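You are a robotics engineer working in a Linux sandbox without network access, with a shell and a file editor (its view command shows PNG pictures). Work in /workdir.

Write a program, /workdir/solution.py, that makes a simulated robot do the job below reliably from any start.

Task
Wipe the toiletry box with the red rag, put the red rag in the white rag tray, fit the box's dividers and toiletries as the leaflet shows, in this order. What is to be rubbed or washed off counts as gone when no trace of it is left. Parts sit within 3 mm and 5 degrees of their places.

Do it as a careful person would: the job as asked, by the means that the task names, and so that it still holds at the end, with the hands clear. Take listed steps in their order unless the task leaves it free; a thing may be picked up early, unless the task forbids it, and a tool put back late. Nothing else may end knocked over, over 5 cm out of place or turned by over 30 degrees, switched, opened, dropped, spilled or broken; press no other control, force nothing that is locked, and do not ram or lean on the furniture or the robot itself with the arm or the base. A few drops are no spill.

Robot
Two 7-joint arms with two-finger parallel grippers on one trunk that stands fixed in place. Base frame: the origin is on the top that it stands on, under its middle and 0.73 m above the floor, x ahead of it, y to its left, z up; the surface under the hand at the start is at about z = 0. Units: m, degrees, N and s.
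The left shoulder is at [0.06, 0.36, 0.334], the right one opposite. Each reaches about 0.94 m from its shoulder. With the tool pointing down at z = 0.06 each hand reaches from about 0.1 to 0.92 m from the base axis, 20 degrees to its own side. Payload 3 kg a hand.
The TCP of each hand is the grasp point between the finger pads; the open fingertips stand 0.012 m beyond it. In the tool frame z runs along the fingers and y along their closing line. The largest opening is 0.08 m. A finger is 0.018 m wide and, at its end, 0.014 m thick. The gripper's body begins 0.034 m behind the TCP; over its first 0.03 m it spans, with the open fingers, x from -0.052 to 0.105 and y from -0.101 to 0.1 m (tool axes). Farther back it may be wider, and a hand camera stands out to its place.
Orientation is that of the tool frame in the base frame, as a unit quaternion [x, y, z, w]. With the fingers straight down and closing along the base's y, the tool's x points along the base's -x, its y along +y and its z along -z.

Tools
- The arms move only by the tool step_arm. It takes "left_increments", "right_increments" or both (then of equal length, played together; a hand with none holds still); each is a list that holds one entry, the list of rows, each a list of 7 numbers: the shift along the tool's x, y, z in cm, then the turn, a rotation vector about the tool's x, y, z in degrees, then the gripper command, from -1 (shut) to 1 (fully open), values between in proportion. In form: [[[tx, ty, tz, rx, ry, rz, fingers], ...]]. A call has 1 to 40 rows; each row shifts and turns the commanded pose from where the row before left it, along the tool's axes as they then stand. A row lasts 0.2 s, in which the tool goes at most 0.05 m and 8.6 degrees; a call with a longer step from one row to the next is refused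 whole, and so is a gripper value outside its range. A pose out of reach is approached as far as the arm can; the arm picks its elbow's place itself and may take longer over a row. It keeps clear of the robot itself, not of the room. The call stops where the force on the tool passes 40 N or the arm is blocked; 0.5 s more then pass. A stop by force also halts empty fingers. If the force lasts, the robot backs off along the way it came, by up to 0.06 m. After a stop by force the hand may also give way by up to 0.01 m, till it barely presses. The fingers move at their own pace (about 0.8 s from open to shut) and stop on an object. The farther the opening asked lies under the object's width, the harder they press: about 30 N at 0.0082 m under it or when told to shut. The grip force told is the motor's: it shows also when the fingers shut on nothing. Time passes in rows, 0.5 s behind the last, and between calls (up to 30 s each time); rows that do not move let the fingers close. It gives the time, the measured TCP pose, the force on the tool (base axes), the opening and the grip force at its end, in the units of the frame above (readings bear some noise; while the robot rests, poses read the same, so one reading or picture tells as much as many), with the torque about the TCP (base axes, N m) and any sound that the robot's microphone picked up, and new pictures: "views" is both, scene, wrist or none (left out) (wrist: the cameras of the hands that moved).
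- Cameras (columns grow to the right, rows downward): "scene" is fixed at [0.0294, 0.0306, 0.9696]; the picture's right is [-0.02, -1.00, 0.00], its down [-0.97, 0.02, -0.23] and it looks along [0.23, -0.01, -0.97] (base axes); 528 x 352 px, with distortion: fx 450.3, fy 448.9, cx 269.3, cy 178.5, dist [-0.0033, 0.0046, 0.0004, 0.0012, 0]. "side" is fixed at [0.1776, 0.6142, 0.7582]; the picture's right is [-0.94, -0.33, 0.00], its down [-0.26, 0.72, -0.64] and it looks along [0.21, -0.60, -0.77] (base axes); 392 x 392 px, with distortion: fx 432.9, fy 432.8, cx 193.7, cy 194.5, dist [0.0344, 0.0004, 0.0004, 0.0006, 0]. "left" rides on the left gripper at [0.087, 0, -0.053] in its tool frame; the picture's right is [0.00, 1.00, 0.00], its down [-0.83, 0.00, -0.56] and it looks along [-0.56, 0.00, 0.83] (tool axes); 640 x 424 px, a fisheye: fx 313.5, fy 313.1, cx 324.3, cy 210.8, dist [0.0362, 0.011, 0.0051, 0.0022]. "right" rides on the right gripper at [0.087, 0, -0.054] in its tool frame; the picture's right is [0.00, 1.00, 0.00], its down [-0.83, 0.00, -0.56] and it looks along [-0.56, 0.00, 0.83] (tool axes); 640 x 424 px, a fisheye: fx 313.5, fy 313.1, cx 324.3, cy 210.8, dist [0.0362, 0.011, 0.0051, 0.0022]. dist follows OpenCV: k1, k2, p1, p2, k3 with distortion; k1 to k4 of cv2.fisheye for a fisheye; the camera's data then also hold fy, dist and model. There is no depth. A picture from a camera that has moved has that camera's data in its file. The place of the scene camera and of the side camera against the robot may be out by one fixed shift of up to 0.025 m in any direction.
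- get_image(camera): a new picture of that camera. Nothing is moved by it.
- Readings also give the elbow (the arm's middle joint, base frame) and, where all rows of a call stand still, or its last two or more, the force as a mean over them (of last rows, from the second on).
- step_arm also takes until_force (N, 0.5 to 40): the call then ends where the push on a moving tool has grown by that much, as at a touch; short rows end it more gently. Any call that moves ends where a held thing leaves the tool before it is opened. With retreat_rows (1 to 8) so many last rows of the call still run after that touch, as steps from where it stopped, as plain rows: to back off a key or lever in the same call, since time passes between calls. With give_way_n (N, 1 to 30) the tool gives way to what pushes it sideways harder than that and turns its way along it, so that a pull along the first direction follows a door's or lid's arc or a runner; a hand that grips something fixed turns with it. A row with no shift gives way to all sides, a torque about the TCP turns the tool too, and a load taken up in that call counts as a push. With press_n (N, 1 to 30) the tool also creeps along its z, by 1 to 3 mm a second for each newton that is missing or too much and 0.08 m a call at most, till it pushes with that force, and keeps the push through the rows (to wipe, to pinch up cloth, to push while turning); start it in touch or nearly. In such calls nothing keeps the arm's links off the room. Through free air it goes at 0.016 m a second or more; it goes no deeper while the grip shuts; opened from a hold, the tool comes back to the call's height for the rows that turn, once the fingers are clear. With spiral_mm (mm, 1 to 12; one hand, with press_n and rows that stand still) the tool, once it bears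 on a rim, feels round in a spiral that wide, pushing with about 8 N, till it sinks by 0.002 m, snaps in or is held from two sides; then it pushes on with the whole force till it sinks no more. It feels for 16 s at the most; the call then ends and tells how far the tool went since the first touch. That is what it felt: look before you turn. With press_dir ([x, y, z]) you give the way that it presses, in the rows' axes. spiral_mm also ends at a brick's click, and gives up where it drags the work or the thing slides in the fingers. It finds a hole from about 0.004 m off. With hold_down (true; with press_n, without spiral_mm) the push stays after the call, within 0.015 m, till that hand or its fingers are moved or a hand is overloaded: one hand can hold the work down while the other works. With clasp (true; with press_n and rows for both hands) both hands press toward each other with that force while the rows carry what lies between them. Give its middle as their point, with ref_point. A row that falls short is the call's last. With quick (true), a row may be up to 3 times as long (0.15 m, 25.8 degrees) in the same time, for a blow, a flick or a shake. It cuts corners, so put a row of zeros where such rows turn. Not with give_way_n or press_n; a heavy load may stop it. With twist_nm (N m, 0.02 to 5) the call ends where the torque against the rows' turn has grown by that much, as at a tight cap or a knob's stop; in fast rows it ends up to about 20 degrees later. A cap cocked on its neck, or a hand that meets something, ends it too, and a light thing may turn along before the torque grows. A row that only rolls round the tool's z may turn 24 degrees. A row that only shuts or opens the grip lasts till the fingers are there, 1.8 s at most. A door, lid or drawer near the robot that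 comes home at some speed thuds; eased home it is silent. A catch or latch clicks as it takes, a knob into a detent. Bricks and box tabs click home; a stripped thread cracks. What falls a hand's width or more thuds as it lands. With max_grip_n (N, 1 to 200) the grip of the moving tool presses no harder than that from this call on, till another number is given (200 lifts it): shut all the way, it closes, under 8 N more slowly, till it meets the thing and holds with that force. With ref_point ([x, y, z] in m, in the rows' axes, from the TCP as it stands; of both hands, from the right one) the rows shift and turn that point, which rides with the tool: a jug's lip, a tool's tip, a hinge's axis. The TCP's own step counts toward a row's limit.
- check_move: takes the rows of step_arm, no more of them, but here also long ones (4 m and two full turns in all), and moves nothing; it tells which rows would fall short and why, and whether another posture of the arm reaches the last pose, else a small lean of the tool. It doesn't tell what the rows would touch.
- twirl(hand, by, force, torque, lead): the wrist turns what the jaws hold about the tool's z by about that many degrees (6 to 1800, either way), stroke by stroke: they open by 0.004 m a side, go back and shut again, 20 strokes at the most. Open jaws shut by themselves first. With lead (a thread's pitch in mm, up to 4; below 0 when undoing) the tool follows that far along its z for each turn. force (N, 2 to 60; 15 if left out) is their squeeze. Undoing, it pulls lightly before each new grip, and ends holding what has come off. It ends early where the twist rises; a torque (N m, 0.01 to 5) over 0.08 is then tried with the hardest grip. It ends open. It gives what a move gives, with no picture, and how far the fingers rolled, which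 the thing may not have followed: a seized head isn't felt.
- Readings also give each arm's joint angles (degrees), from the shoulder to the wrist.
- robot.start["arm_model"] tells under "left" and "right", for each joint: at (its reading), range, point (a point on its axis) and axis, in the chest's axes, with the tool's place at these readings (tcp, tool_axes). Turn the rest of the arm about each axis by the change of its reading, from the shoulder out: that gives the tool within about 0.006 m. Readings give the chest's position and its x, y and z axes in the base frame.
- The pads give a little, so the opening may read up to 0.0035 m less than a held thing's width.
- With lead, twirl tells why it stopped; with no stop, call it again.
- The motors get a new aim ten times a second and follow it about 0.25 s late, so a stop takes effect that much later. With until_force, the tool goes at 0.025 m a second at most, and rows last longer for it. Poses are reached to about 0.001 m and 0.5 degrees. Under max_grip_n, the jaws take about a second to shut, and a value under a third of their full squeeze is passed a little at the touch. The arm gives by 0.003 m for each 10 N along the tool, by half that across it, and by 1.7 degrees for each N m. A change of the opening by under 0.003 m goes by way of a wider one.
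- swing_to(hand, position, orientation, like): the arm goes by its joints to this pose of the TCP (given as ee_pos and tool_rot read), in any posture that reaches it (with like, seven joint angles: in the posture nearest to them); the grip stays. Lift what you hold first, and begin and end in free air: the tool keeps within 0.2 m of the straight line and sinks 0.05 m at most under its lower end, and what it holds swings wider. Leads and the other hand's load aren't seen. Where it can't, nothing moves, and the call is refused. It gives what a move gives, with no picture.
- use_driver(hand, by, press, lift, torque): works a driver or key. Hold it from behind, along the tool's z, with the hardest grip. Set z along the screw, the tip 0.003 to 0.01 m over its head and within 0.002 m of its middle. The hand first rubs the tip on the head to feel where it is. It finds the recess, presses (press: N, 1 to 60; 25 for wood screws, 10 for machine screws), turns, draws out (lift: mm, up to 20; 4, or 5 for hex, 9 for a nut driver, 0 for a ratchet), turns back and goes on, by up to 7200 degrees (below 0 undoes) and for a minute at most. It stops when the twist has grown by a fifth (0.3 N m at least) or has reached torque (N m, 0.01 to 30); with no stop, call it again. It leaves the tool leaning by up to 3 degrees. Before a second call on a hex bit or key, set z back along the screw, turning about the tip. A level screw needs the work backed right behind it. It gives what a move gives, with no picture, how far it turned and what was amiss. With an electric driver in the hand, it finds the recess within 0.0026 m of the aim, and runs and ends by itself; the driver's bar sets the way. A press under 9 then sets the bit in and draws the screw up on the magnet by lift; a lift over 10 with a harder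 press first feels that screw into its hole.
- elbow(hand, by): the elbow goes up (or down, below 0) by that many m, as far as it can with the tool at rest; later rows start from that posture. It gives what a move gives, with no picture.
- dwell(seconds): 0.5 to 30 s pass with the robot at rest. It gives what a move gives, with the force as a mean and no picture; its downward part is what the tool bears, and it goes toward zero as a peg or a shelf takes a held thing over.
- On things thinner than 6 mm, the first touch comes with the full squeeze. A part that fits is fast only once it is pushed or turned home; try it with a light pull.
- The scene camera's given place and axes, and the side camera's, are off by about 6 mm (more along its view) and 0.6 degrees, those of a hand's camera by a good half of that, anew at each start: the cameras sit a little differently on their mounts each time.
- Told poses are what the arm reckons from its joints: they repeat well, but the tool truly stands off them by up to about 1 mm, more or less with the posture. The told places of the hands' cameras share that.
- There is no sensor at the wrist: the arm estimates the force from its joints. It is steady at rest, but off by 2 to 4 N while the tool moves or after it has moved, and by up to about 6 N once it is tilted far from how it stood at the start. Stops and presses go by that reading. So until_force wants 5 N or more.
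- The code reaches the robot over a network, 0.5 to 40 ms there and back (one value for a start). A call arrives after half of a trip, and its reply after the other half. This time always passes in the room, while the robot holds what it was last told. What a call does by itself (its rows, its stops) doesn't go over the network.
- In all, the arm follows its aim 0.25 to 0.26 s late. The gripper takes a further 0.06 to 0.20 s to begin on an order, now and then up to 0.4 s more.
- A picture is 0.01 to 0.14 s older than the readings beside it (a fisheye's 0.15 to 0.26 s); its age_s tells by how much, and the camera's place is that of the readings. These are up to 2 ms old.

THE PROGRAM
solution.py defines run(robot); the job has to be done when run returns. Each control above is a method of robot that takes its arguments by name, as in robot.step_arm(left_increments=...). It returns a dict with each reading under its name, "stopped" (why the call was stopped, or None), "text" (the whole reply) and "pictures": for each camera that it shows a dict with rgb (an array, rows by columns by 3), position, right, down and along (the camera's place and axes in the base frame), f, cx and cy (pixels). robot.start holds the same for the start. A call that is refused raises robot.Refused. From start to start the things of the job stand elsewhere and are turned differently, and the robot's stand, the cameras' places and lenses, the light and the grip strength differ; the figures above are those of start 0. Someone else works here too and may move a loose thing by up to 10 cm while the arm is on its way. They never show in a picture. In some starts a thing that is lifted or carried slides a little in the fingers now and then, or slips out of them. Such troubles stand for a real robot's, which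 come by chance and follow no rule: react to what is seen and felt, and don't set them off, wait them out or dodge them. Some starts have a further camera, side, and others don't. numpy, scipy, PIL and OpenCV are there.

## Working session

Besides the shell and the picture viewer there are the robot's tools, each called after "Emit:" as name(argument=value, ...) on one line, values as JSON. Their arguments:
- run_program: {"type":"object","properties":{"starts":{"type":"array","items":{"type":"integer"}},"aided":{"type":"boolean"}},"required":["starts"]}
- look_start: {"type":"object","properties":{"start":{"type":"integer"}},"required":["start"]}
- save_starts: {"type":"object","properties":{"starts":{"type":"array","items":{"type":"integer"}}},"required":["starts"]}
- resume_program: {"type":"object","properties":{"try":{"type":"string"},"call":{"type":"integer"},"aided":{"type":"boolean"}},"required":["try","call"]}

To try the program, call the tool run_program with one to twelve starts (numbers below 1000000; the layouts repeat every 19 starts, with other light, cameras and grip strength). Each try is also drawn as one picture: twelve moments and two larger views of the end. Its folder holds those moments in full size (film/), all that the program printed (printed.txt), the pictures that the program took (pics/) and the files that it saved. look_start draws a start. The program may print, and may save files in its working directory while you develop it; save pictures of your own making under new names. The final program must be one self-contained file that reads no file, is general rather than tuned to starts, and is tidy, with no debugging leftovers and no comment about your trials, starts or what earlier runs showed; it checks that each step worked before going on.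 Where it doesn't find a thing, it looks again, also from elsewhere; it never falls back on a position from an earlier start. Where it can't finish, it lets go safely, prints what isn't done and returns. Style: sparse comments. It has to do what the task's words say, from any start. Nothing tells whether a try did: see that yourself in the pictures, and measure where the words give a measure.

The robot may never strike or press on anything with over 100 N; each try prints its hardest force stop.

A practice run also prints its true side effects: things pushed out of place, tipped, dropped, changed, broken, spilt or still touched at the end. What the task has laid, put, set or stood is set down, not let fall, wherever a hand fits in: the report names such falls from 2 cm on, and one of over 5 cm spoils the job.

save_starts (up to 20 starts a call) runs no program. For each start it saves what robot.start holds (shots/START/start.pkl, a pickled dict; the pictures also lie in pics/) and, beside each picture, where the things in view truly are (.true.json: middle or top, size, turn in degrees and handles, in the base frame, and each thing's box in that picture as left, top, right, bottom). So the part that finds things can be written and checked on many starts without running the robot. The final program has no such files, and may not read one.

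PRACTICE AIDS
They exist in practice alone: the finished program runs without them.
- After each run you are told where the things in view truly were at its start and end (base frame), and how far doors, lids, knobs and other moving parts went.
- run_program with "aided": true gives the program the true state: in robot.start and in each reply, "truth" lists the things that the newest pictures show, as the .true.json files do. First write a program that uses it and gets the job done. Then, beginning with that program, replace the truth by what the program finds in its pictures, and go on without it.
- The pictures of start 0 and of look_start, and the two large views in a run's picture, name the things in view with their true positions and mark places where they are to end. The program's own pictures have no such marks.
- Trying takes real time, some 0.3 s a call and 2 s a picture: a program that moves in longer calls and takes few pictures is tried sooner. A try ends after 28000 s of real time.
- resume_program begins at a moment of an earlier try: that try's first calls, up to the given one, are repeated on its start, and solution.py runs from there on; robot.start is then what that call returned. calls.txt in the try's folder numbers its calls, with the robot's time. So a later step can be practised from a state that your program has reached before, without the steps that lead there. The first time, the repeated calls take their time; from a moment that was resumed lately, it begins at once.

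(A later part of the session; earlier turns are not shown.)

Emit:
run_program(starts=[1,2,3,5,6,8,10,13,16,17], aided=true)

```text
start 1: the program ran to its end; ended at 642 s after 403 calls; force stops 0; side effects: none; picture: runs/025_start1/film.png
truly, at the start (base frame, m): red rag middle [0.255, 0.312, 0.017], its own corners [[0.19, 0.368, 0.001], [0.195, 0.32, 0.001], [0.314, 0.228, 0.001], [0.308, 0.384, 0.016]], 43% lying open; toiletry box middle [0.203, 0.1, 0.04], turned 11.0 degrees; white rag tray top [0.385, 0.315, 0.004], turned -90.0 degrees; short divider middle [0.197, -0.045, 0.03], turned -9.0 degrees; short divider middle [0.191, -0.084, 0.03], turned -9.0 degrees; long divider middle [0.185, -0.124, 0.03], turned -9.0 degrees; toner bottle middle [0.357, -0.242, 0.069], turned -148.0 degrees; lotion bottle middle [0.43, -0.174, 0.055], turned -163.0 degrees; balm pot middle [0.061, -0.218, 0.034], turned 136.0 degrees; light switch rocker middle [0.685, 0.4, 0.463], turned to 7.0 degrees (shut -7.0, open 7.0); white rag tray middle [0.385, 0.315, 0.013], turned -90.0 degrees; toiletry leaflet middle [0.571, 0.152, 0.133], turned -90.0 degrees; ring peg middle [0.385, -0.32, 0.028], turned -90.0 degrees; ring peg middle [0.385, -0.36, 0.028], turned -90.0 degrees; ring peg middle [0.385, -0.4, 0.028], turned -90.0 degrees
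truly, at the end (base frame, m): red rag middle [0.255, 0.312, 0.017], its own corners [[0.19, 0.368, 0.001], [0.195, 0.32, 0.001], [0.314, 0.228, 0.001], [0.308, 0.384, 0.016]], 43% lying open; toiletry box middle [0.201, 0.102, 0.04], turned 11.0 degrees; white rag tray top [0.385, 0.315, 0.004], turned -90.0 degrees; short divider middle [0.235, 0.109, 0.028], turned -79.0 degrees; short divider middle [0.168, 0.095, 0.028], turned -79.0 degrees; long divider middle [0.202, 0.102, 0.028], turned -169.0 degrees; toner bottle middle [0.127, 0.12, 0.075], turned -79.0 degrees; lotion bottle middle [0.264, 0.149, 0.061], turned -77.0 degrees; balm pot middle [0.209, 0.069, 0.04], turned 133.0 degrees; low wall middle [0.24, -0.53, 0.049], turned 0.0 degrees; drawer knob middle [0.385, -0.56, 0.028], turned 90.0 degrees; light switch rocker middle [0.685, 0.4, 0.463], turned to 7.0 degrees (shut -7.0, open 7.0); drawer knob middle [0.385, -0.513, 0.028], turned 90.0 degrees; low wall middle [0.24, -0.49, 0.049], turned 0.0 degrees; low wall middle [0.24, -0.45, 0.049], turned 0.0 degrees; upper divider middle [0.24, -0.41, 0.068], turned 0.0 degrees
truly, parts that move: light switch rocker turns from -7 (shut) to 7 (open) degrees: 7 at the start, 7 to 7 on the way, 7 at the end
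LET GO long divider t179 [195.   9. 177.]
Trying again: the long divider slipped out
DRAG long divider left [-80.  14.   0.] want [79. 14.] got [32.  7. -4.] bearing -170 -> -169
stood up long divider t401
LET GO toner bottle t573 [244. -63. 190.]
Trying again: the toner bottle slipped out
clock 633, 71 pictures

start 2: the program ran to its end; ended at 710 s after 450 calls; force stops 0; side effects: none; picture: runs/025_start2/film.png
truly, at the start (base frame, m): red rag middle [0.306, 0.261, 0.017], its own corners [[0.24, 0.317, 0.001], [0.245, 0.27, 0.001], [0.367, 0.178, 0.001], [0.36, 0.331, 0.01]], 42% lying open; toiletry box middle [0.248, 0.027, 0.04], turned -167.0 degrees; white rag tray top [0.438, 0.26, 0.004], turned -90.0 degrees; short divider middle [0.329, -0.151, 0.03], turned -10.0 degrees; short divider middle [0.322, -0.19, 0.03], turned -10.0 degrees; long divider middle [0.315, -0.23, 0.03], turned -10.0 degrees; toner bottle middle [0.471, -0.172, 0.069], turned 147.0 degrees; lotion bottle middle [0.539, -0.286, 0.055], turned -116.0 degrees; balm pot middle [0.33, -0.317, 0.034], turned -3.0 degrees; toiletry leaflet middle [0.629, 0.03, 0.133], turned -90.0 degrees; ring peg middle [0.435, -0.37, 0.028], turned -90.0 degrees; tall side middle [0.29, -0.38, 0.081], turned 0.0 degrees; divider holder middle [0.322, -0.19, 0.01], turned -10.0 degrees; ring peg middle [0.435, -0.41, 0.028], turned -90.0 degrees; white rag tray middle [0.438, 0.26, 0.013], turned -90.0 degrees; tall side middle [0.29, -0.42, 0.081], turned 0.0 degrees
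truly, at the end (base frame, m): red rag middle [0.306, 0.261, 0.017], its own corners [[0.24, 0.317, 0.001], [0.245, 0.27, 0.001], [0.367, 0.178, 0.001], [0.36, 0.331, 0.01]], 42% lying open; toiletry box middle [0.249, 0.024, 0.04], turned -167.0 degrees; white rag tray top [0.438, 0.26, 0.004], turned -90.0 degrees; short divider middle [0.283, 0.032, 0.028], turned 103.0 degrees; short divider middle [0.271, -0.094, 0.022], turned 43.0 degrees; long divider middle [0.436, 0.003, 0.022], turned 75.0 degrees; toner bottle middle [0.327, 0.007, 0.075], turned -167.0 degrees; lotion bottle middle [0.188, -0.023, 0.061], turned 91.0 degrees; balm pot middle [0.242, 0.055, 0.04], turned 106.0 degrees; low wall middle [0.29, -0.58, 0.049], turned 0.0 degrees; low wall middle [0.29, -0.54, 0.049], turned 0.0 degrees; upper divider middle [0.29, -0.46, 0.068], turned 0.0 degrees; low wall middle [0.29, -0.5, 0.049], turned 0.0 degrees; tall side middle [0.29, -0.42, 0.081], turned 0.0 degrees; drawer knob middle [0.435, -0.563, 0.028], turned 90.0 degrees; drawer knob middle [0.435, -0.61, 0.028], turned 90.0 degrees
LET GO first short divider t72 [258. -68. 206.]
Trying again: the first short divider slipped out
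DRAG first short divider left [-190.    0.    0.] want [-79.  14.] got [-55. 137.  -8.] bearing 170 -> 43
stood up first short divider t159
Trying again: no room for the hand at the first short divider
Trying again: no room for the hand at the first short divider
GAVE UP fit the first short divider too many tries
Trying again: the long divider slid in the fingers
Trying again: the long divider slid in the fingers
Trying again: the long divider slid in the fingers
GAVE UP fit the long divider too many tries
LET GO balm pot t492 [ 290. -131.  194.]
Trying again: the balm pot slipped out
DRAG balm pot left [-161.    0.    0.] want [38. 13.] got [0. 0. 0.] bearing 19 -> 19
stood up balm pot t567
clock 704, 76 pictures

start 3: the program ran to its end; ended at 499 s after 325 calls; force stops 0; side effects: none; picture: runs/025_start3/film.png
truly, at the start (base frame, m): red rag middle [0.305, 0.262, 0.016], its own corners [[0.239, 0.319, 0.001], [0.245, 0.27, 0.001], [0.367, 0.179, 0.001], [0.367, 0.322, 0.003]], 42% lying open; toiletry box middle [0.268, 0.056, 0.04], turned -92.0 degrees; white rag tray top [0.441, 0.318, 0.004], turned -87.0 degrees; short divider middle [0.356, -0.178, 0.03], turned 1.0 degrees; short divider middle [0.356, -0.218, 0.03], turned 1.0 degrees; long divider middle [0.357, -0.258, 0.03], turned 1.0 degrees; toner bottle middle [0.374, -0.097, 0.069], turned 11.0 degrees; lotion bottle middle [0.214, -0.315, 0.055], turned -128.0 degrees; balm pot middle [0.251, -0.111, 0.034], turned 14.0 degrees; toiletry leaflet middle [0.629, 0.03, 0.133], turned -90.0 degrees; white rag tray middle [0.441, 0.318, 0.013], turned -87.0 degrees; divider holder middle [0.356, -0.218, 0.01], turned 1.0 degrees; ring peg middle [0.435, -0.37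, 0.028], turned -90.0 degrees; ring peg middle [0.435, -0.41, 0.028], turned -90.0 degrees; tall side middle [0.29, -0.38, 0.081], turned 0.0 degrees
truly, at the end (base frame, m): red rag middle [0.305, 0.262, 0.016], its own corners [[0.239, 0.319, 0.001], [0.245, 0.27, 0.001], [0.367, 0.179, 0.001], [0.367, 0.322, 0.003]], 42% lying open; toiletry box middle [0.27, 0.057, 0.04], turned -92.0 degrees; white rag tray top [0.441, 0.318, 0.004], turned -87.0 degrees; short divider middle [0.271, 0.092, 0.028], turned -2.0 degrees; short divider middle [0.269, 0.023, 0.028], turned -2.0 degrees; long divider middle [0.27, 0.057, 0.028], turned -92.0 degrees; toner bottle middle [0.305, 0.128, 0.075], turned -2.0 degrees; lotion bottle middle [0.301, -0.015, 0.061], turned -10.0 degrees; balm pot middle [0.237, 0.057, 0.04], turned -44.0 degrees; low wall middle [0.29, -0.58, 0.049], turned 0.0 degrees; low wall middle [0.29, -0.54, 0.049], turned 0.0 degrees; upper divider middle [0.29, -0.46, 0.068], turned 0.0 degrees; low wall middle [0.29, -0.5, 0.049], turned 0.0 degrees; tall side middle [0.29, -0.42, 0.081], turned 0.0 degrees; drawer knob middle [0.435, -0.563, 0.028], turned 90.0 degrees; drawer knob middle [0.435, -0.61, 0.028], turned 90.0 degrees
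LET GO second short divider t130 [ 334. -155.  267.]
Trying again: the second short divider slipped out
LET GO balm pot t307 [242.  -5. 201.]
Trying again: the balm pot slipped out
DRAG balm pot left [-92.   0.   0.] want [ -1. -40.] got [ -1. -39.   0.] bearing -92 -> -92
stood up balm pot t370
clock 494, 59 pictures

start 5: the program ran to its end; ended at 245 s after 126 calls; force stops 0; side effects: none; picture: runs/025_start5/film.png
truly, at the start (base frame, m): red rag middle [0.305, 0.362, 0.017], its own corners [[0.24, 0.418, 0.001], [0.245, 0.37, 0.001], [0.364, 0.278, 0.001], [0.358, 0.434, 0.016]], 43% lying open; toiletry box middle [0.366, 0.135, 0.04], turned 21.0 degrees; white rag tray top [0.435, 0.365, 0.004], turned -90.0 degrees; short divider middle [0.358, -0.051, 0.03], turned -1.0 degrees; short divider middle [0.357, -0.091, 0.03], turned -1.0 degrees; long divider middle [0.356, -0.131, 0.03], turned -1.0 degrees; toner bottle middle [0.48, -0.026, 0.069], turned -172.0 degrees; lotion bottle middle [0.474, -0.203, 0.055], turned 100.0 degrees; balm pot middle [0.263, -0.19, 0.034], turned -92.0 degrees; toiletry leaflet middle [0.629, 0.13, 0.133], turned -90.0 degrees; white rag tray middle [0.435, 0.365, 0.013], turned -90.0 degrees; divider holder middle [0.357, -0.091, 0.01], turned -1.0 degrees; ring peg middle [0.435, -0.27, 0.028], turned -90.0 degrees; ring peg middle [0.435, -0.31, 0.028], turned -90.0 degrees; tall side middle [0.29, -0.28, 0.081], turned 0.0 degrees; ring peg middle [0.435, -0.35, 0.028], turned -90.0 degrees
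truly, at the end (base frame, m): red rag middle [0.305, 0.362, 0.017], its own corners [[0.24, 0.418, 0.001], [0.245, 0.37, 0.001], [0.364, 0.278, 0.001], [0.358, 0.434, 0.016]], 43% lying open; toiletry box middle [0.366, 0.135, 0.04], turned 21.0 degrees; white rag tray top [0.435, 0.365, 0.004], turned -90.0 degrees; short divider middle [0.319, -0.038, 0.032], turned 118.0 degrees; short divider middle [0.358, -0.091, 0.03], turned -2.0 degrees; long divider middle [0.356, -0.13, 0.03], turned -2.0 degrees; toner bottle middle [0.48, -0.026, 0.069], turned -172.0 degrees; lotion bottle middle [0.474, -0.203, 0.055], turned 100.0 degrees; balm pot middle [0.263, -0.19, 0.034], turned -92.0 degrees; low wall middle [0.29, -0.48, 0.049], turned 0.0 degrees; low wall middle [0.29, -0.44, 0.049], turned 0.0 degrees; drawer knob middle [0.435, -0.51, 0.028], turned 90.0 degrees; drawer knob middle [0.435, -0.463, 0.028], turned 90.0 degrees; low wall middle [0.29, -0.4, 0.049], turned 0.0 degrees; cubby base middle [0.382, -0.68, 0.009], turned -90.0 degrees; upper divider middle [0.29, -0.36, 0.068], turned 0.0 degrees
LET GO first short divider t77 [383.  68. 202.]
Trying again: the first short divider slipped out
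DRAG first short divider left [-89.  14.   0.] want [-80.  -2.] got [-61.   3.   2.] bearing -179 -> 5
Trying again: the other hand cannot take over the first short divider
Trying again: no room to put the first short divider down
Trying again: no room to put the first short divider down
GAVE UP fit the first short divider too many tries
clock 174, 21 pictures

start 6: the program ran to its end; ended at 820 s after 502 calls; force stops 0; side effects: none; picture: runs/025_start6/film.png
truly, at the start (base frame, m): red rag middle [0.306, 0.364, 0.014], its own corners [[0.223, 0.403, 0.001], [0.245, 0.369, 0.001], [0.368, 0.279, 0.001], [0.385, 0.438, 0.001]], 47% lying open; toiletry box middle [0.224, 0.108, 0.04], turned 174.0 degrees; white rag tray top [0.468, 0.399, 0.004], turned -109.0 degrees; short divider middle [0.288, -0.021, 0.03], turned -4.0 degrees; short divider middle [0.285, -0.061, 0.03], turned -4.0 degrees; long divider middle [0.282, -0.101, 0.03], turned -4.0 degrees; toner bottle middle [0.181, -0.29, 0.069], turned 129.0 degrees; lotion bottle middle [0.41, 0.125, 0.055], turned 65.0 degrees; balm pot middle [0.233, -0.183, 0.034], turned 54.0 degrees; toiletry leaflet middle [0.57, 0.036, 0.133], turned -95.0 degrees; white rag tray middle [0.468, 0.399, 0.013], turned -109.0 degrees; ring peg middle [0.435, -0.27, 0.028], turned -90.0 degrees; ring peg middle [0.435, -0.31, 0.028], turned -90.0 degrees; divider holder middle [0.285, -0.061, 0.01], turned -4.0 degrees; ring peg middle [0.435, -0.35, 0.028], turned -90.0 degrees; tall side middle [0.29, -0.28, 0.081], turned 0.0 degrees
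truly, at the end (base frame, m): red rag middle [0.306, 0.364, 0.014], its own corners [[0.223, 0.403, 0.001], [0.245, 0.369, 0.001], [0.368, 0.279, 0.001], [0.385, 0.438, 0.001]], 47% lying open; toiletry box middle [0.224, 0.109, 0.04], turned 173.0 degrees; white rag tray top [0.468, 0.399, 0.004], turned -109.0 degrees; short divider middle [0.382, 0.041, 0.003], turned 88.0 degrees; short divider middle [0.19, 0.113, 0.028], turned 83.0 degrees; long divider middle [0.38, -0.201, 0.022], turned -90.0 degrees; toner bottle middle [0.181, -0.29, 0.069], turned 129.0 degrees; lotion bottle middle [0.41, 0.125, 0.055], turned 65.0 degrees; balm pot middle [0.233, -0.183, 0.034], turned 54.0 degrees; low wall middle [0.29, -0.48, 0.049], turned 0.0 degrees; low wall middle [0.29, -0.44, 0.049], turned 0.0 degrees; drawer knob middle [0.435, -0.51, 0.028], turned 90.0 degrees; drawer knob middle [0.435, -0.463, 0.028], turned 90.0 degrees; low wall middle [0.29, -0.4, 0.049], turned 0.0 degrees; cubby base middle [0.382, -0.68, 0.009], turned -90.0 degrees; upper divider middle [0.29, -0.36, 0.068], turned 0.0 degrees
LET GO first short divider t72 [237.  26. 214.]
Trying again: the first short divider slipped out
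DRAG first short divider right [114.   0.   0.] want [-40.   5.] got [ -52. -141.  -86.] bearing 174 -> 165
stood up first short divider t502
Trying again: the first short divider is not home
Trying again: the second short divider slid in the fingers
Trying again: the second short divider slipped out
DRAG second short divider right [73.  0.  0.] want [ 27. -29.] got [0. 0. 0.] bearing 133 -> 133
Trying again: no room to put the second short divider down
Trying again: no room to put the second short divider down
GAVE UP fit the second short divider too many tries
clock 732, 86 pictures

start 8: the program ran to its end; ended at 582 s after 479 calls; force stops 0; side effects: none; picture: runs/025_start8/film.png
truly, at the start (base frame, m): red rag middle [0.305, 0.262, 0.017], its own corners [[0.24, 0.318, 0.001], [0.245, 0.27, 0.001], [0.364, 0.178, 0.001], [0.358, 0.334, 0.016]], 43% lying open; toiletry box middle [0.308, -0.008, 0.04], turned 180.0 degrees; white rag tray top [0.435, 0.265, 0.004], turned -90.0 degrees; short divider middle [0.346, -0.138, 0.03], turned 10.0 degrees; short divider middle [0.352, -0.177, 0.03], turned 10.0 degrees; long divider middle [0.359, -0.217, 0.03], turned 10.0 degrees; toner bottle middle [0.153, -0.164, 0.069], turned 39.0 degrees; lotion bottle middle [0.162, -0.245, 0.055], turned -120.0 degrees; balm pot middle [0.272, -0.311, 0.034], turned -77.0 degrees; ring peg middle [0.435, -0.37, 0.028], turned -90.0 degrees; toiletry leaflet middle [0.626, 0.003, 0.133], turned -89.0 degrees; ring peg middle [0.435, -0.41, 0.028], turned -90.0 degrees; divider holder middle [0.352, -0.177, 0.01], turned 10.0 degrees; white rag tray middle [0.435, 0.265, 0.013], turned -90.0 degrees; ring peg middle [0.435, -0.45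, 0.028], turned -90.0 degrees; tall side middle [0.29, -0.38, 0.081], turned 0.0 degrees
truly, at the end (base frame, m): red rag middle [0.305, 0.262, 0.017], its own corners [[0.24, 0.318, 0.001], [0.245, 0.27, 0.001], [0.364, 0.178, 0.001], [0.358, 0.334, 0.016]], 43% lying open; toiletry box middle [0.308, -0.012, 0.04], turned -180.0 degrees; white rag tray top [0.435, 0.265, 0.004], turned -90.0 degrees; short divider middle [0.274, -0.012, 0.028], turned -90.0 degrees; short divider middle [0.343, -0.011, 0.028], turned 90.0 degrees; long divider middle [0.308, -0.012, 0.028], turned 0.0 degrees; toner bottle middle [0.379, -0.045, 0.075], turned -90.0 degrees; lotion bottle middle [0.237, -0.046, 0.061], turned 135.0 degrees; balm pot middle [0.308, 0.022, 0.04], turned -8.0 degrees; low wall middle [0.29, -0.58, 0.049], turned 0.0 degrees; low wall middle [0.29, -0.54, 0.049], turned 0.0 degrees; upper divider middle [0.29, -0.46, 0.068], turned 0.0 degrees; low wall middle [0.29, -0.5, 0.049], turned 0.0 degrees; tall side middle [0.29, -0.42, 0.081], turned 0.0 degrees; drawer knob middle [0.435, -0.563, 0.028], turned 90.0 degrees; drawer knob middle [0.435, -0.61, 0.028], turned 90.0 degrees
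LET GO second short divider t128 [ 348. -110.  215.]
Trying again: the second short divider slipped out
LET GO balm pot t279 [ 289. -146.  290.]
Trying again: the balm pot slipped out
DRAG balm pot left [-162.  -28.    0.] want [ 30. -27.] got [ 29. -18.  -1.] bearing -162 -> -166
stood up balm pot t402
Trying again: no way to carry the lotion bottle with this hold
clock 577, 62 pictures

start 10: the program ran to its end; ended at 691 s after 452 calls; force stops 1, the hardest at 40 N; side effects: none; picture: runs/025_start10/film.png
truly, at the start (base frame, m): red rag middle [0.305, 0.362, 0.017], its own corners [[0.24, 0.418, 0.001], [0.245, 0.37, 0.001], [0.364, 0.278, 0.001], [0.357, 0.434, 0.016]], 43% lying open; toiletry box middle [0.255, 0.161, 0.04], turned 12.0 degrees; white rag tray top [0.435, 0.365, 0.004], turned -90.0 degrees; short divider middle [0.29, -0.016, 0.03], turned 1.0 degrees; short divider middle [0.291, -0.056, 0.03], turned 1.0 degrees; long divider middle [0.292, -0.096, 0.03], turned 1.0 degrees; toner bottle middle [0.418, -0.198, 0.069], turned 139.0 degrees; lotion bottle middle [0.38, 0.027, 0.055], turned -83.0 degrees; balm pot middle [0.156, -0.159, 0.034], turned 148.0 degrees; toiletry leaflet middle [0.628, 0.09, 0.133], turned -90.0 degrees; white rag tray middle [0.435, 0.365, 0.013], turned -90.0 degrees; address label middle [0.28, 0.8, 0.075], turned -90.0 degrees; label feeder middle [0.306, 0.8, 0.038], turned -90.0 degrees; ring peg middle [0.435, -0.27, 0.028], turned -90.0 degrees
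truly, at the end (base frame, m): red rag middle [0.305, 0.362, 0.017], its own corners [[0.24, 0.418, 0.001], [0.245, 0.37, 0.001], [0.364, 0.278, 0.001], [0.357, 0.434, 0.016]], 43% lying open; toiletry box middle [0.254, 0.163, 0.04], turned 12.0 degrees; white rag tray top [0.435, 0.365, 0.004], turned -90.0 degrees; short divider middle [0.22, 0.156, 0.028], turned -78.0 degrees; short divider middle [0.288, 0.17, 0.028], turned -78.0 degrees; long divider middle [0.253, 0.163, 0.028], turned 12.0 degrees; toner bottle middle [0.178, 0.181, 0.075], turned 11.0 degrees; lotion bottle middle [0.316, 0.21, 0.061], turned 45.0 degrees; balm pot middle [0.261, 0.13, 0.04], turned 160.0 degrees; low wall middle [0.29, -0.48, 0.049], turned 0.0 degrees; low wall middle [0.29, -0.44, 0.049], turned 0.0 degrees; drawer knob middle [0.435, -0.51, 0.028], turned 90.0 degrees; drawer knob middle [0.435, -0.463, 0.028], turned 90.0 degrees; low wall middle [0.29, -0.4, 0.049], turned 0.0 degrees; cubby base middle [0.382, -0.68, 0.009], turned -90.0 degrees; upper divider middle [0.29, -0.36, 0.068], turned 0.0 degrees
LET GO second short divider t135 [267.  42. 202.]
Trying again: the second short divider slipped out
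DRAG second short divider right [16.  0.  0.] want [38. 11.] got [14.  5.  1.] bearing -164 -> 16
stood up second short divider t277
Trying again: the second short divider slid in the fingers
Trying again: the second short divider slipped out
LET GO lotion bottle t516 [361.  82. 186.]
Trying again: the lotion bottle slipped out
DRAG lotion bottle right [103.   0.   0.] want [-39.  -9.] got [ -6. -19. -12.] bearing 103 -> 104
stood up lotion bottle t574
Trying again: no way to carry the toner bottle with this hold
clock 687, 77 pictures

start 13: the program ran to its end; ended at 281 s after 208 calls; force stops 0; side effects: none; picture: runs/025_start13/film.png
truly, at the start (base frame, m): red rag middle [0.305, 0.262, 0.017], its own corners [[0.24, 0.318, 0.001], [0.245, 0.27, 0.001], [0.364, 0.178, 0.001], [0.358, 0.334, 0.016]], 43% lying open; toiletry box middle [0.214, 0.042, 0.04], turned -138.0 degrees; white rag tray top [0.435, 0.265, 0.004], turned -90.0 degrees; short divider middle [0.297, -0.142, 0.03], turned 0.0 degrees; short divider middle [0.297, -0.182, 0.03], turned 0.0 degrees; long divider middle [0.296, -0.222, 0.03], turned 0.0 degrees; toner bottle middle [0.485, -0.057, 0.069], turned -109.0 degrees; lotion bottle middle [0.504, -0.311, 0.055], turned -163.0 degrees; balm pot middle [0.408, -0.281, 0.034], turned -10.0 degrees; light switch rocker middle [0.735, 0.35, 0.463], turned to 7.0 degrees (shut -7.0, open 7.0); white rag tray middle [0.435, 0.265, 0.013], turned -90.0 degrees; toiletry leaflet middle [0.627, 0.049, 0.133], turned -89.0 degrees; ring peg middle [0.435, -0.37, 0.028], turned -90.0 degrees; ring peg middle [0.435, -0.41, 0.028], turned -90.0 degrees; tall side middle [0.29, -0.38, 0.081], turned 0.0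 degrees; divider holder middle [0.297, -0.182, 0.01], turned 0.0 degrees
truly, at the end (base frame, m): red rag middle [0.305, 0.262, 0.017], its own corners [[0.24, 0.318, 0.001], [0.245, 0.27, 0.001], [0.364, 0.178, 0.001], [0.358, 0.334, 0.016]], 43% lying open; toiletry box middle [0.214, 0.042, 0.04], turned -138.0 degrees; white rag tray top [0.435, 0.265, 0.004], turned -90.0 degrees; short divider middle [0.188, 0.019, 0.028], turned -48.0 degrees; short divider middle [0.417, 0.053, 0.022], turned 60.0 degrees; long divider middle [0.295, -0.222, 0.03], turned -1.0 degrees; toner bottle middle [0.485, -0.057, 0.069], turned -109.0 degrees; lotion bottle middle [0.504, -0.311, 0.055], turned -163.0 degrees; balm pot middle [0.408, -0.281, 0.034], turned -10.0 degrees; low wall middle [0.29, -0.58, 0.049], turned 0.0 degrees; low wall middle [0.29, -0.54, 0.049], turned 0.0 degrees; upper divider middle [0.29, -0.46, 0.068], turned 0.0 degrees; low wall middle [0.29, -0.5, 0.049], turned 0.0 degrees; tall side middle [0.29, -0.42, 0.081], turned 0.0 degrees; drawer knob middle [0.435, -0.563, 0.028], turned 90.0 degrees; drawer knob middle [0.435, -0.61, 0.028], turned 90.0 degrees
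truly, parts that move: light switch rocker turns from -7 (shut) to 7 (open) degrees: 7 at the start, 7 to 7 on the way, 7 at the end
LET GO first short divider t64 [ 278. -117.  204.]
Trying again: the first short divider slipped out
DRAG first short divider left [-89.  14.   0.] want [40.  1.] got [35.  1.  0.] bearing 1 -> 179
stood up first short divider t170
Trying again: the second short divider met something on its way down
Trying again: the second short divider met something on its way down
Trying again: the second short divider met something on its way down
GAVE UP fit the second short divider too many tries
clock 254, 29 pictures

start 16: the program ran to its end; ended at 543 s after 326 calls; force stops 0; side effects: none; picture: runs/025_start16/film.png
truly, at the start (base frame, m): red rag middle [0.305, 0.262, 0.017], its own corners [[0.24, 0.318, 0.001], [0.245, 0.27, 0.001], [0.364, 0.178, 0.001], [0.358, 0.334, 0.016]], 43% lying open; toiletry box middle [0.258, 0.046, 0.04], turned -96.0 degrees; white rag tray top [0.435, 0.265, 0.004], turned -90.0 degrees; short divider middle [0.35, -0.14, 0.03], turned -24.0 degrees; short divider middle [0.334, -0.177, 0.03], turned -24.0 degrees; long divider middle [0.318, -0.213, 0.03], turned -24.0 degrees; toner bottle middle [0.414, -0.041, 0.069], turned -22.0 degrees; lotion bottle middle [0.463, -0.29, 0.055], turned 54.0 degrees; balm pot middle [0.334, -0.314, 0.034], turned -97.0 degrees; ring peg middle [0.435, -0.37, 0.028], turned -90.0 degrees; divider holder middle [0.334, -0.177, 0.01], turned -24.0 degrees; toiletry leaflet middle [0.629, 0.03, 0.133], turned -90.0 degrees; ring peg middle [0.435, -0.41, 0.028], turned -90.0 degrees; tall side middle [0.29, -0.38, 0.081], turned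 0.0 degrees; white rag tray middle [0.435, 0.265, 0.013], turned -90.0 degrees; ring peg middle [0.435, -0.45, 0.028], turned -90.0 degrees
truly, at the end (base frame, m): red rag middle [0.305, 0.262, 0.017], its own corners [[0.24, 0.318, 0.001], [0.245, 0.27, 0.001], [0.364, 0.178, 0.001], [0.358, 0.334, 0.016]], 43% lying open; toiletry box middle [0.259, 0.048, 0.04], turned -96.0 degrees; white rag tray top [0.435, 0.265, 0.004], turned -90.0 degrees; short divider middle [0.263, 0.082, 0.028], turned -6.0 degrees; short divider middle [0.255, 0.014, 0.028], turned 174.0 degrees; long divider middle [0.259, 0.048, 0.028], turned -96.0 degrees; toner bottle middle [0.3, 0.113, 0.075], turned -6.0 degrees; lotion bottle middle [0.513, -0.083, 0.019], turned 13.0 degrees; balm pot middle [0.226, 0.051, 0.04], turned 167.0 degrees; low wall middle [0.29, -0.58, 0.049], turned 0.0 degrees; low wall middle [0.29, -0.54, 0.049], turned 0.0 degrees; upper divider middle [0.29, -0.46, 0.068], turned 0.0 degrees; low wall middle [0.29, -0.5, 0.049], turned 0.0 degrees; tall side middle [0.29, -0.42, 0.081], turned 0.0 degrees; drawer knob middle [0.435, -0.563, 0.028], turned 90.0 degrees; drawer knob middle [0.435, -0.61, 0.028], turned 90.0 degrees
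LET GO long divider t193 [ 293. -100.  226.]
Trying again: the long divider slipped out
DRAG long divider left [-176.    0.    0.] want [-40.  -3.] got [-39.  -3.  -4.] bearing -176 -> -177
stood up long divider t309
LET GO lotion bottle t436 [297. -44. 229.]
Trying again: the lotion bottle slipped out
Trying again: no room for the hand at the lotion bottle
Trying again: no room for the hand at the lotion bottle
GAVE UP fit the lotion bottle too many tries
clock 538, 65 pictures

start 17: the program ran to its end; ended at 506 s after 348 calls; force stops 5, the hardest at 45 N; side effects: none; picture: runs/025_start17/film.png
truly, at the start (base frame, m): red rag middle [0.255, 0.362, 0.017], its own corners [[0.19, 0.418, 0.001], [0.195, 0.37, 0.001], [0.314, 0.278, 0.001], [0.308, 0.434, 0.016]], 43% lying open; toiletry box middle [0.235, 0.121, 0.04], turned -87.0 degrees; white rag tray top [0.385, 0.365, 0.004], turned -90.0 degrees; short divider middle [0.13, -0.038, 0.03], turned -1.0 degrees; short divider middle [0.129, -0.078, 0.03], turned -1.0 degrees; long divider middle [0.129, -0.118, 0.03], turned -1.0 degrees; toner bottle middle [0.372, 0.101, 0.069], turned -130.0 degrees; lotion bottle middle [0.287, -0.077, 0.055], turned -106.0 degrees; balm pot middle [0.457, -0.174, 0.034], turned 133.0 degrees; toiletry leaflet middle [0.573, 0.106, 0.133], turned -88.0 degrees; white rag tray middle [0.385, 0.365, 0.013], turned -90.0 degrees
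truly, at the end (base frame, m): red rag middle [0.255, 0.362, 0.017], its own corners [[0.19, 0.418, 0.001], [0.195, 0.37, 0.001], [0.314, 0.278, 0.001], [0.308, 0.434, 0.016]], 43% lying open; toiletry box middle [0.236, 0.121, 0.04], turned -87.0 degrees; white rag tray top [0.385, 0.365, 0.004], turned -90.0 degrees; short divider middle [0.234, 0.155, 0.028], turned -177.0 degrees; short divider middle [0.131, -0.096, 0.027], turned -1.0 degrees; long divider middle [0.128, -0.12, 0.03], turned -1.0 degrees; toner bottle middle [0.266, 0.193, 0.075], turned -177.0 degrees; lotion bottle middle [0.273, 0.051, 0.061], turned -103.0 degrees; balm pot middle [0.203, 0.119, 0.04], turned 138.0 degrees; drawer knob middle [0.385, -0.51, 0.028], turned 90.0 degrees; low wall middle [0.24, -0.48, 0.049], turned 0.0 degrees; drawer knob middle [0.385, -0.463, 0.028], turned 90.0 degrees; low wall middle [0.24, -0.44, 0.049], turned 0.0 degrees; cubby base middle [0.342, -0.678, 0.009], turned -89.0 degrees; cubby leaflet middle [0.569, -0.48, 0.133], turned -90.0 degrees; low wall middle [0.24, -0.4, 0.049], turned 0.0 degrees
LET GO first short divider t65 [137. -66. 206.]
Trying again: the first short divider slipped out
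solution.py:2444: RuntimeWarning: invalid value encountered in arccos
  return 'err %s yaw %.1f tilt %s/%.0f'%(np.round((cen(t)-o['centre'])*1e3,1),wrap(t.yaw-o['yaw'],t.symmetry if not t.is_round else 1e-9),o.get('tilt'),np.degrees(np.arccos(min(1,t.rotation[2,2]))))
DRAG first short divider left [-91.   0.   0.] want [40. -1.] got [ 281. -432.   37.] bearing -1 -> 118
Trying again: stopped in row 25 (right hand): the force on the tool passed its limit at 40 N (the readings are
Trying again: stopped in row 11 (right hand): the force on the tool passed its limit at 40 N (the readings are
Trying again: stopped in row 11 (right hand): the force on the tool passed its limit at 40 N (the readings are
Trying again: stopped in row 11 (right hand): the force on the tool passed its limit at 40 N (the readings are
GAVE UP fit the first short divider too many tries
LET GO balm pot t390 [346. -46. 191.]
Trying again: the balm pot slipped out
clock 500, 73 pictures
```

```bash
cd /workdir; sed -n '/LETGO/,$p' runs/025_start13/trace.txt | cut -c1-190 | head -90
```

```text
LETGO first short divider
PRINT Trying again: the first short divider slipped out
t74 snap 10 look_at<view left [266.5 -91.9 207.8] [-65.4  34.    0. ] w80.1 
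t76 snap 11 look_at<view left [ 254.9 -212.1  207.3] [-65.4  34.    0. ] w80.1 
t78 snap 12 look_at<view left [ 365.3 -161.5  207.6] [-65.4  34.    0. ] w80.1 
     confirm toiletry box   -> True err [-0.6 -0.8  0.2] yaw 0.0 tilt 0/0
     locate toiletry box   -> True err [-0.6 -0.8  0.2] yaw 0.0 tilt 0/0
     confirm second short divider    -> True err [-0.9 -0.4  0.4] yaw -0.4 tilt 0/0
     locate_fallen first short divider   -> True err [-0.1  0.2  1.7] yaw -0.1 tilt 102/108 at [ 288. -104.   10.]
     examine first short divider  -> True 
=== stand up first short divider
t93   play left 2 {'until_force': 8} [ 313.6 -103.3   32.1] F [-0.3  0.4  0.6] w14.3 
t95   play left 7 {'until_force': 5} [ 314.  -103.9   26.6] F [-1.3  0.4 -0.2] w14.3 stopped in row 5 (left hand): the force on the tool changed by as much as was asked; the c
t97   play left 8 {'press_n': 5} [ 353.2 -103.5   26.5] F [-5.6  3.7  6.6] w14.3 
t102 snap 13 look_at<view left [313.5 -79.1 207.9] [-60.  34.   0.] w79.6 
t104 snap 14 look_at<view left [ 314.1 -199.8  206.8] [-60.  34.   0.] w79.6 
t106 snap 15 look_at<view left [ 418.8 -140.   206.8] [-60.  34.   0.] w79.6 
     confirm toiletry box   -> True err [-0.6 -0.8 -0. ] yaw 0.0 tilt 0/0
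     locate toiletry box   -> True err [-0.6 -0.8 -0. ] yaw 0.0 tilt 0/0
     confirm second short divider    -> True err [-0.6 -0.6  0.3] yaw -0.6 tilt 0/0
     confirm toner bottle    -> True err [-0.  -0.8  0.3] yaw 0.4 tilt 0/0
     locate_fallen first short divider   -> True err [-0.4  0.2  2.8] yaw 0.2 tilt 102/108 at [ 323. -103.   10.]
     examine first short divider  -> True 
     drag_out first short divider ->  
t120 snap 16 look_at<view left [ 280.9 -102.   207.8] [-180.8   34.     0. ] w79.6 
     confirm first short divider  -> True err [0.3 0.4 1.7] yaw 0.3 tilt 102/108
     locate first short divider   -> True err [0.3 0.4 1.7] yaw 0.3 tilt 102/108
     confirm toiletry box   -> True err [-0.3 -0.5 -0.2] yaw -0.0 tilt 0/0
     locate toiletry box   -> True err [-0.3 -0.5 -0.2] yaw -0.0 tilt 0/0
     confirm second short divider   -> True err [-0.2  0.   0.7] yaw -0.5 tilt 0/0
     locate second short divider   -> True err [-0.2  0.   0.7] yaw -0.5 tilt 0/0
     confirm balm pot   -> True err [ 0.5 -1.  -0.1] yaw -0.0 tilt 0/0
     locate balm pot   -> True err [ 0.5 -1.  -0.1] yaw -0.0 tilt 0/0
     grasp first short divider left [ 378. -103.   12.] [-181.   -0.    0.] grip [-55.   3.  21.] [   0.    0. -108.] w 0.044
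t125   play left 1 {'until_force': 12} [ 380.1 -104.3   15. ] F [2.7 1.2 6.3] w61.6 
     width 42.4 F [ 7.  -0.2 19.8]
t150   play right 3 {'until_force': 12} [498.3 121.4 290.1] F [-2.3 -1.9 -0.4] w26.0 
     take_over   -> True 
t166   play right 2 {'until_force': 6} [419.4  79.8  16.5] F [-2.7 -0.1 -0.9] w5.5 
t167   play right 2 {'until_force': 14, 'max_grip_n': 6} [419.5  78.5  22.2] F [ 1.3 -0.3 -1.9] w6.0 
t168   play right 1 {'max_grip_n': 200} [419.1  78.7  22. ] F [ 0.3  0.  -0.9] w5.5 
     put_away  ->  
===== first short divider
   check right [  0.42   0.08   0.07 225.     0.    -0.  ] [ 0.43  0.09  0.21 45.04 34.    0.  ] right hand would fall short: row 5, 6, 7, 8, 9, 10 (row 5: joint 1 at its end (1 is at the sh
   check right [  0.42   0.08   0.07 225.     0.    -0.  ] [ 0.43  0.09  0.21 45.04 34.    0.  ] right hand would fall short: row 5, 6, 7, 8, 9, 10 (row 5: joint 1 at its end (1 is at the sh
   check right [  0.42   0.08   0.07 225.     0.    -0.  ] [ 0.43  0.09  0.21 45.04 34.    0.  ] right hand would fall short: row 5, 6, 7, 8, 9, 10 (row 5: joint 1 at its end (1 is at the sh
   check right [  0.42   0.08   0.07 225.     0.    -0.  ] [ 0.43  0.09  0.21 45.04 34.    0.  ] right hand would fall short: row 10, 11, 12, 13 (row 10: joint 1 at its end (1 is at the shou
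   check right [  0.42   0.08   0.07 225.     0.    -0.  ] [ 0.43  0.09  0.21 45.04 34.    0.  ] right hand would fall short: row 10, 11, 12, 13 (row 10: joint 1 at its end (1 is at the shou
   check right [  0.42   0.08   0.07 225.     0.    -0.  ] [ 0.43  0.09  0.21 45.04 34.    0.  ] right hand would fall short: row 10, 11, 12, 13 (row 10: joint 1 at its end (1 is at the shou
   check right [  0.42   0.08   0.07 225.     0.    -0.  ] [ 0.44  0.07  0.21 15.04 34.    0.  ] right hand would fall short: row 5, 6, 7, 8, 9, 10, 11 (row 5: joint 1 at its end (1 is at th
   check right [  0.42   0.08   0.07 225.     0.    -0.  ] [ 0.44  0.07  0.21 15.04 34.    0.  ] right hand would fall short: row 5, 6, 7, 8, 9, 10, 11 (row 5: joint 1 at its end (1 is at th
   check right [  0.42   0.08   0.07 225.     0.    -0.  ] [ 0.44  0.07  0.21 15.04 34.    0.  ] right hand would fall short: row 5, 6, 7, 8, 9, 10, 11 (row 5: joint 1 at its end (1 is at th
   check right [  0.42   0.08   0.07 225.     0.    -0.  ] [ 0.44  0.07  0.21 15.04 34.    0.  ] right hand would fall short: row 12, 13, 14 (row 12: joint 1 at its end (1 is at the shoulder
   check right [  0.42   0.08   0.07 225.     0.    -0.  ] [ 0.44  0.07  0.21 15.04 34.    0.  ] right hand would fall short: row 12, 13, 14 (row 12: joint 1 at its end (1 is at the shoulder
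   check right [  0.42   0.08   0.07 225.     0.    -0.  ] [ 0.44  0.07  0.21 15.04 34.    0.  ] right hand would fall short: row 12, 13, 14 (row 12: joint 1 at its end (1 is at the shoulder
   check right [  0.42   0.08   0.07 225.     0.    -0.  ] [ 0.41  0.1   0.21 75.04 34.    0.  ] right hand would fall short: row 4, 5, 6, 7, 8, 9 (row 4: joint 1 at its end (1 is at the sho
   check right [  0.42   0.08   0.07 225.     0.    -0.  ] [ 0.41  0.1   0.21 75.04 34.    0.  ] right hand would fall short: row 4, 5, 6, 7, 8, 9 (row 4: joint 1 at its end (1 is at the sho
   check right [  0.42   0.08   0.07 225.     0.    -0.  ] [ 0.41  0.1   0.21 75.04 34.    0.  ] right hand would fall short: row 4, 5, 6, 7, 8, 9 (row 4: joint 1 at its end (1 is at the sho
   check right [  0.42   0.08   0.07 225.     0.    -0.  ] [ 0.41  0.1   0.21 75.04 34.    0.  ] right hand would fall short: row 9, 10, 11, 12 (row 9: joint 1 at its end (1 is at the should
   check right [  0.42   0.08   0.07 225.     0.    -0.  ] [ 0.41  0.1   0.21 75.04 34.    0.  ] right hand would fall short: row 9, 10, 11, 12 (row 9: joint 1 at its end (1 is at the should
   check right [  0.42   0.08   0.07 225.     0.    -0.  ] [ 0.41  0.1   0.21 75.04 34.    0.  ] right hand would fall short: row 9, 10, 11, 12 (row 9: joint 1 at its end (1 is at the should
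   check right [  0.42   0.08   0.07 225.     0.    -0.  ] [ 0.42  0.08  0.22 45.04 22.    0.  ] right hand would fall short: row 5, 6, 7, 8, 9, 10 (row 5: joint 1 at its end (1 is at the sh
   check right [  0.42   0.08   0.07 225.     0.    -0.  ] [ 0.42  0.08  0.22 45.04 22.    0.  ] right hand would fall short: row 5, 6, 7, 8, 9, 10 (row 5: joint 1 at its end (1 is at the sh
   check right [  0.42   0.08   0.07 225.     0.    -0.  ] [ 0.42  0.08  0.22 45.04 22.    0.  ] right hand would fall short: row 5, 6, 7, 8, 9, 10 (row 5: joint 1 at its end (1 is at the sh
   check right [  0.42   0.08   0.07 225.     0.    -0.  ] [ 0.42  0.08  0.22 45.04 22.    0.  ] right hand would fall short: row 10, 11, 12 (row 10: joint 1 at its end (1 is at the shoulder
   check right [  0.42   0.08   0.07 225.     0.    -0.  ] [ 0.42  0.08  0.22 45.04 22.    0.  ] right hand would fall short: row 10, 11, 12 (row 10: joint 1 at its end (1 is at the shoulder
   check right [  0.42   0.08   0.07 225.     0.    -0.  ] [ 0.42  0.08  0.22 45.04 22.    0.  ] right hand would fall short: row 10, 11, 12 (row 10: joint 1 at its end (1 is at the shoulder
   check right [  0.42   0.08   0.07 225.     0.    -0.  ] [  0.44   0.05   0.21 -14.96  34.     0.  ] right hand would fall short: row 5, 6, 7, 8, 9, 10, 11, 12 (row 5: joint 1 at its end (
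   check right [  0.42   0.08   0.07 225.     0.    -0.  ] [  0.44   0.05   0.21 -14.96  34.     0.  ] right hand would fall short: row 5, 6, 7, 8, 9, 10, 11, 12 (row 5: joint 1 at its end (
   check right [  0.42   0.08   0.07 225.     0.    -0.  ] [  0.44   0.05   0.21 -14.96  34.     0.  ] right hand would fall short: row 5, 6, 7, 8, 9, 10, 11, 12 (row 5: joint 1 at its end (
t182 snap 17 look_at<view right [441.1  49.3 207.1] [-15.  34.   0.] w79.6 
     confirm first short divider   -> True err [-1.6  0.1 -0.4] yaw -0.5 tilt 0/0
     locate first short divider   -> True err [-1.6  0.1 -0.4] yaw -0.5 tilt 0/0
     confirm toiletry box   -> True err [-0.9  0.4 -0.6] yaw 0.1 tilt 0/0
     locate toiletry box   -> True err [-0.9  0.4 -0.6] yaw 0.1 tilt 0/0
t185 snap 18 pick<fit right [399.2  59.7  73.4] [44.5 10.  -0. ] w23.4 
     confirm first short divider  -> True err [-1.1 -0.4  0.5] yaw -0.5 tilt 0/0
     grasp first short divider right [400.  60.  29.] [45. 10. -0.] grip [ 0.  0. 29.] [ 0. 10.  0.] w 0.006
t188   play right 1 {'until_force': 12} [400.3  59.1  29.5] F [-1.6 -1.1  0.9] w23.4 
t191 snap 19 grasp<grasp right [399.6  59.8  29.7] [44.5 10.  -0. ] w5.7 HELD first short divider err [-0.3 -0.1  0.5] yaw 0.1 tilt 0/0
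     width 5.7 F [-1.8  0.5  0.3]
t198 snap 20 sight<bring right [187.4  18.4 184.3] [132.   10.6   0.2] w5.7 HELD first short divider err [ 0.3 -0.5  0.1] yaw 0.1 tilt 0/0
     update  -> True err [ 0.3 -0.5  0.1] yaw 0.1 tilt 0/0 off [-0. -0. -0.]
     confirm toiletry box    -> True err [-1.4 -0.9 -1. ] yaw 0.6 tilt 0/0
t202   play right 2 {'until_force': 10} [186.1  20.1 119.3] F [-0.3 -1.4  0.6] w5.7 
t202 snap 21 sight<bring right [186.1  20.1 119.3] [132.4  10.7   0.1] w5.7 HELD first short divider err [ 1.  -0.9  0.1] yaw 0.5 tilt 0/0
     update  -> True err [ 1.  -0.9  0.1] yaw 0.5 tilt 0/0 off [-0. -0.  0.]
     confirm toiletry box    -> True err [-0.6 -0.  -0.9] yaw 0.0 tilt 0/0
t211   play right 14 {'until_force': 10} [188.5  18.   66.8] F [-0.4 -0.6 -0.1] w5.7 
t211 snap 22 sight<feel_in right [188.5  18.   66.8] [132.5   9.3   0.1] w5.7 HELD first short divider err [ 0.3 -0.8  0.6] yaw 0.4 tilt 1/1
```

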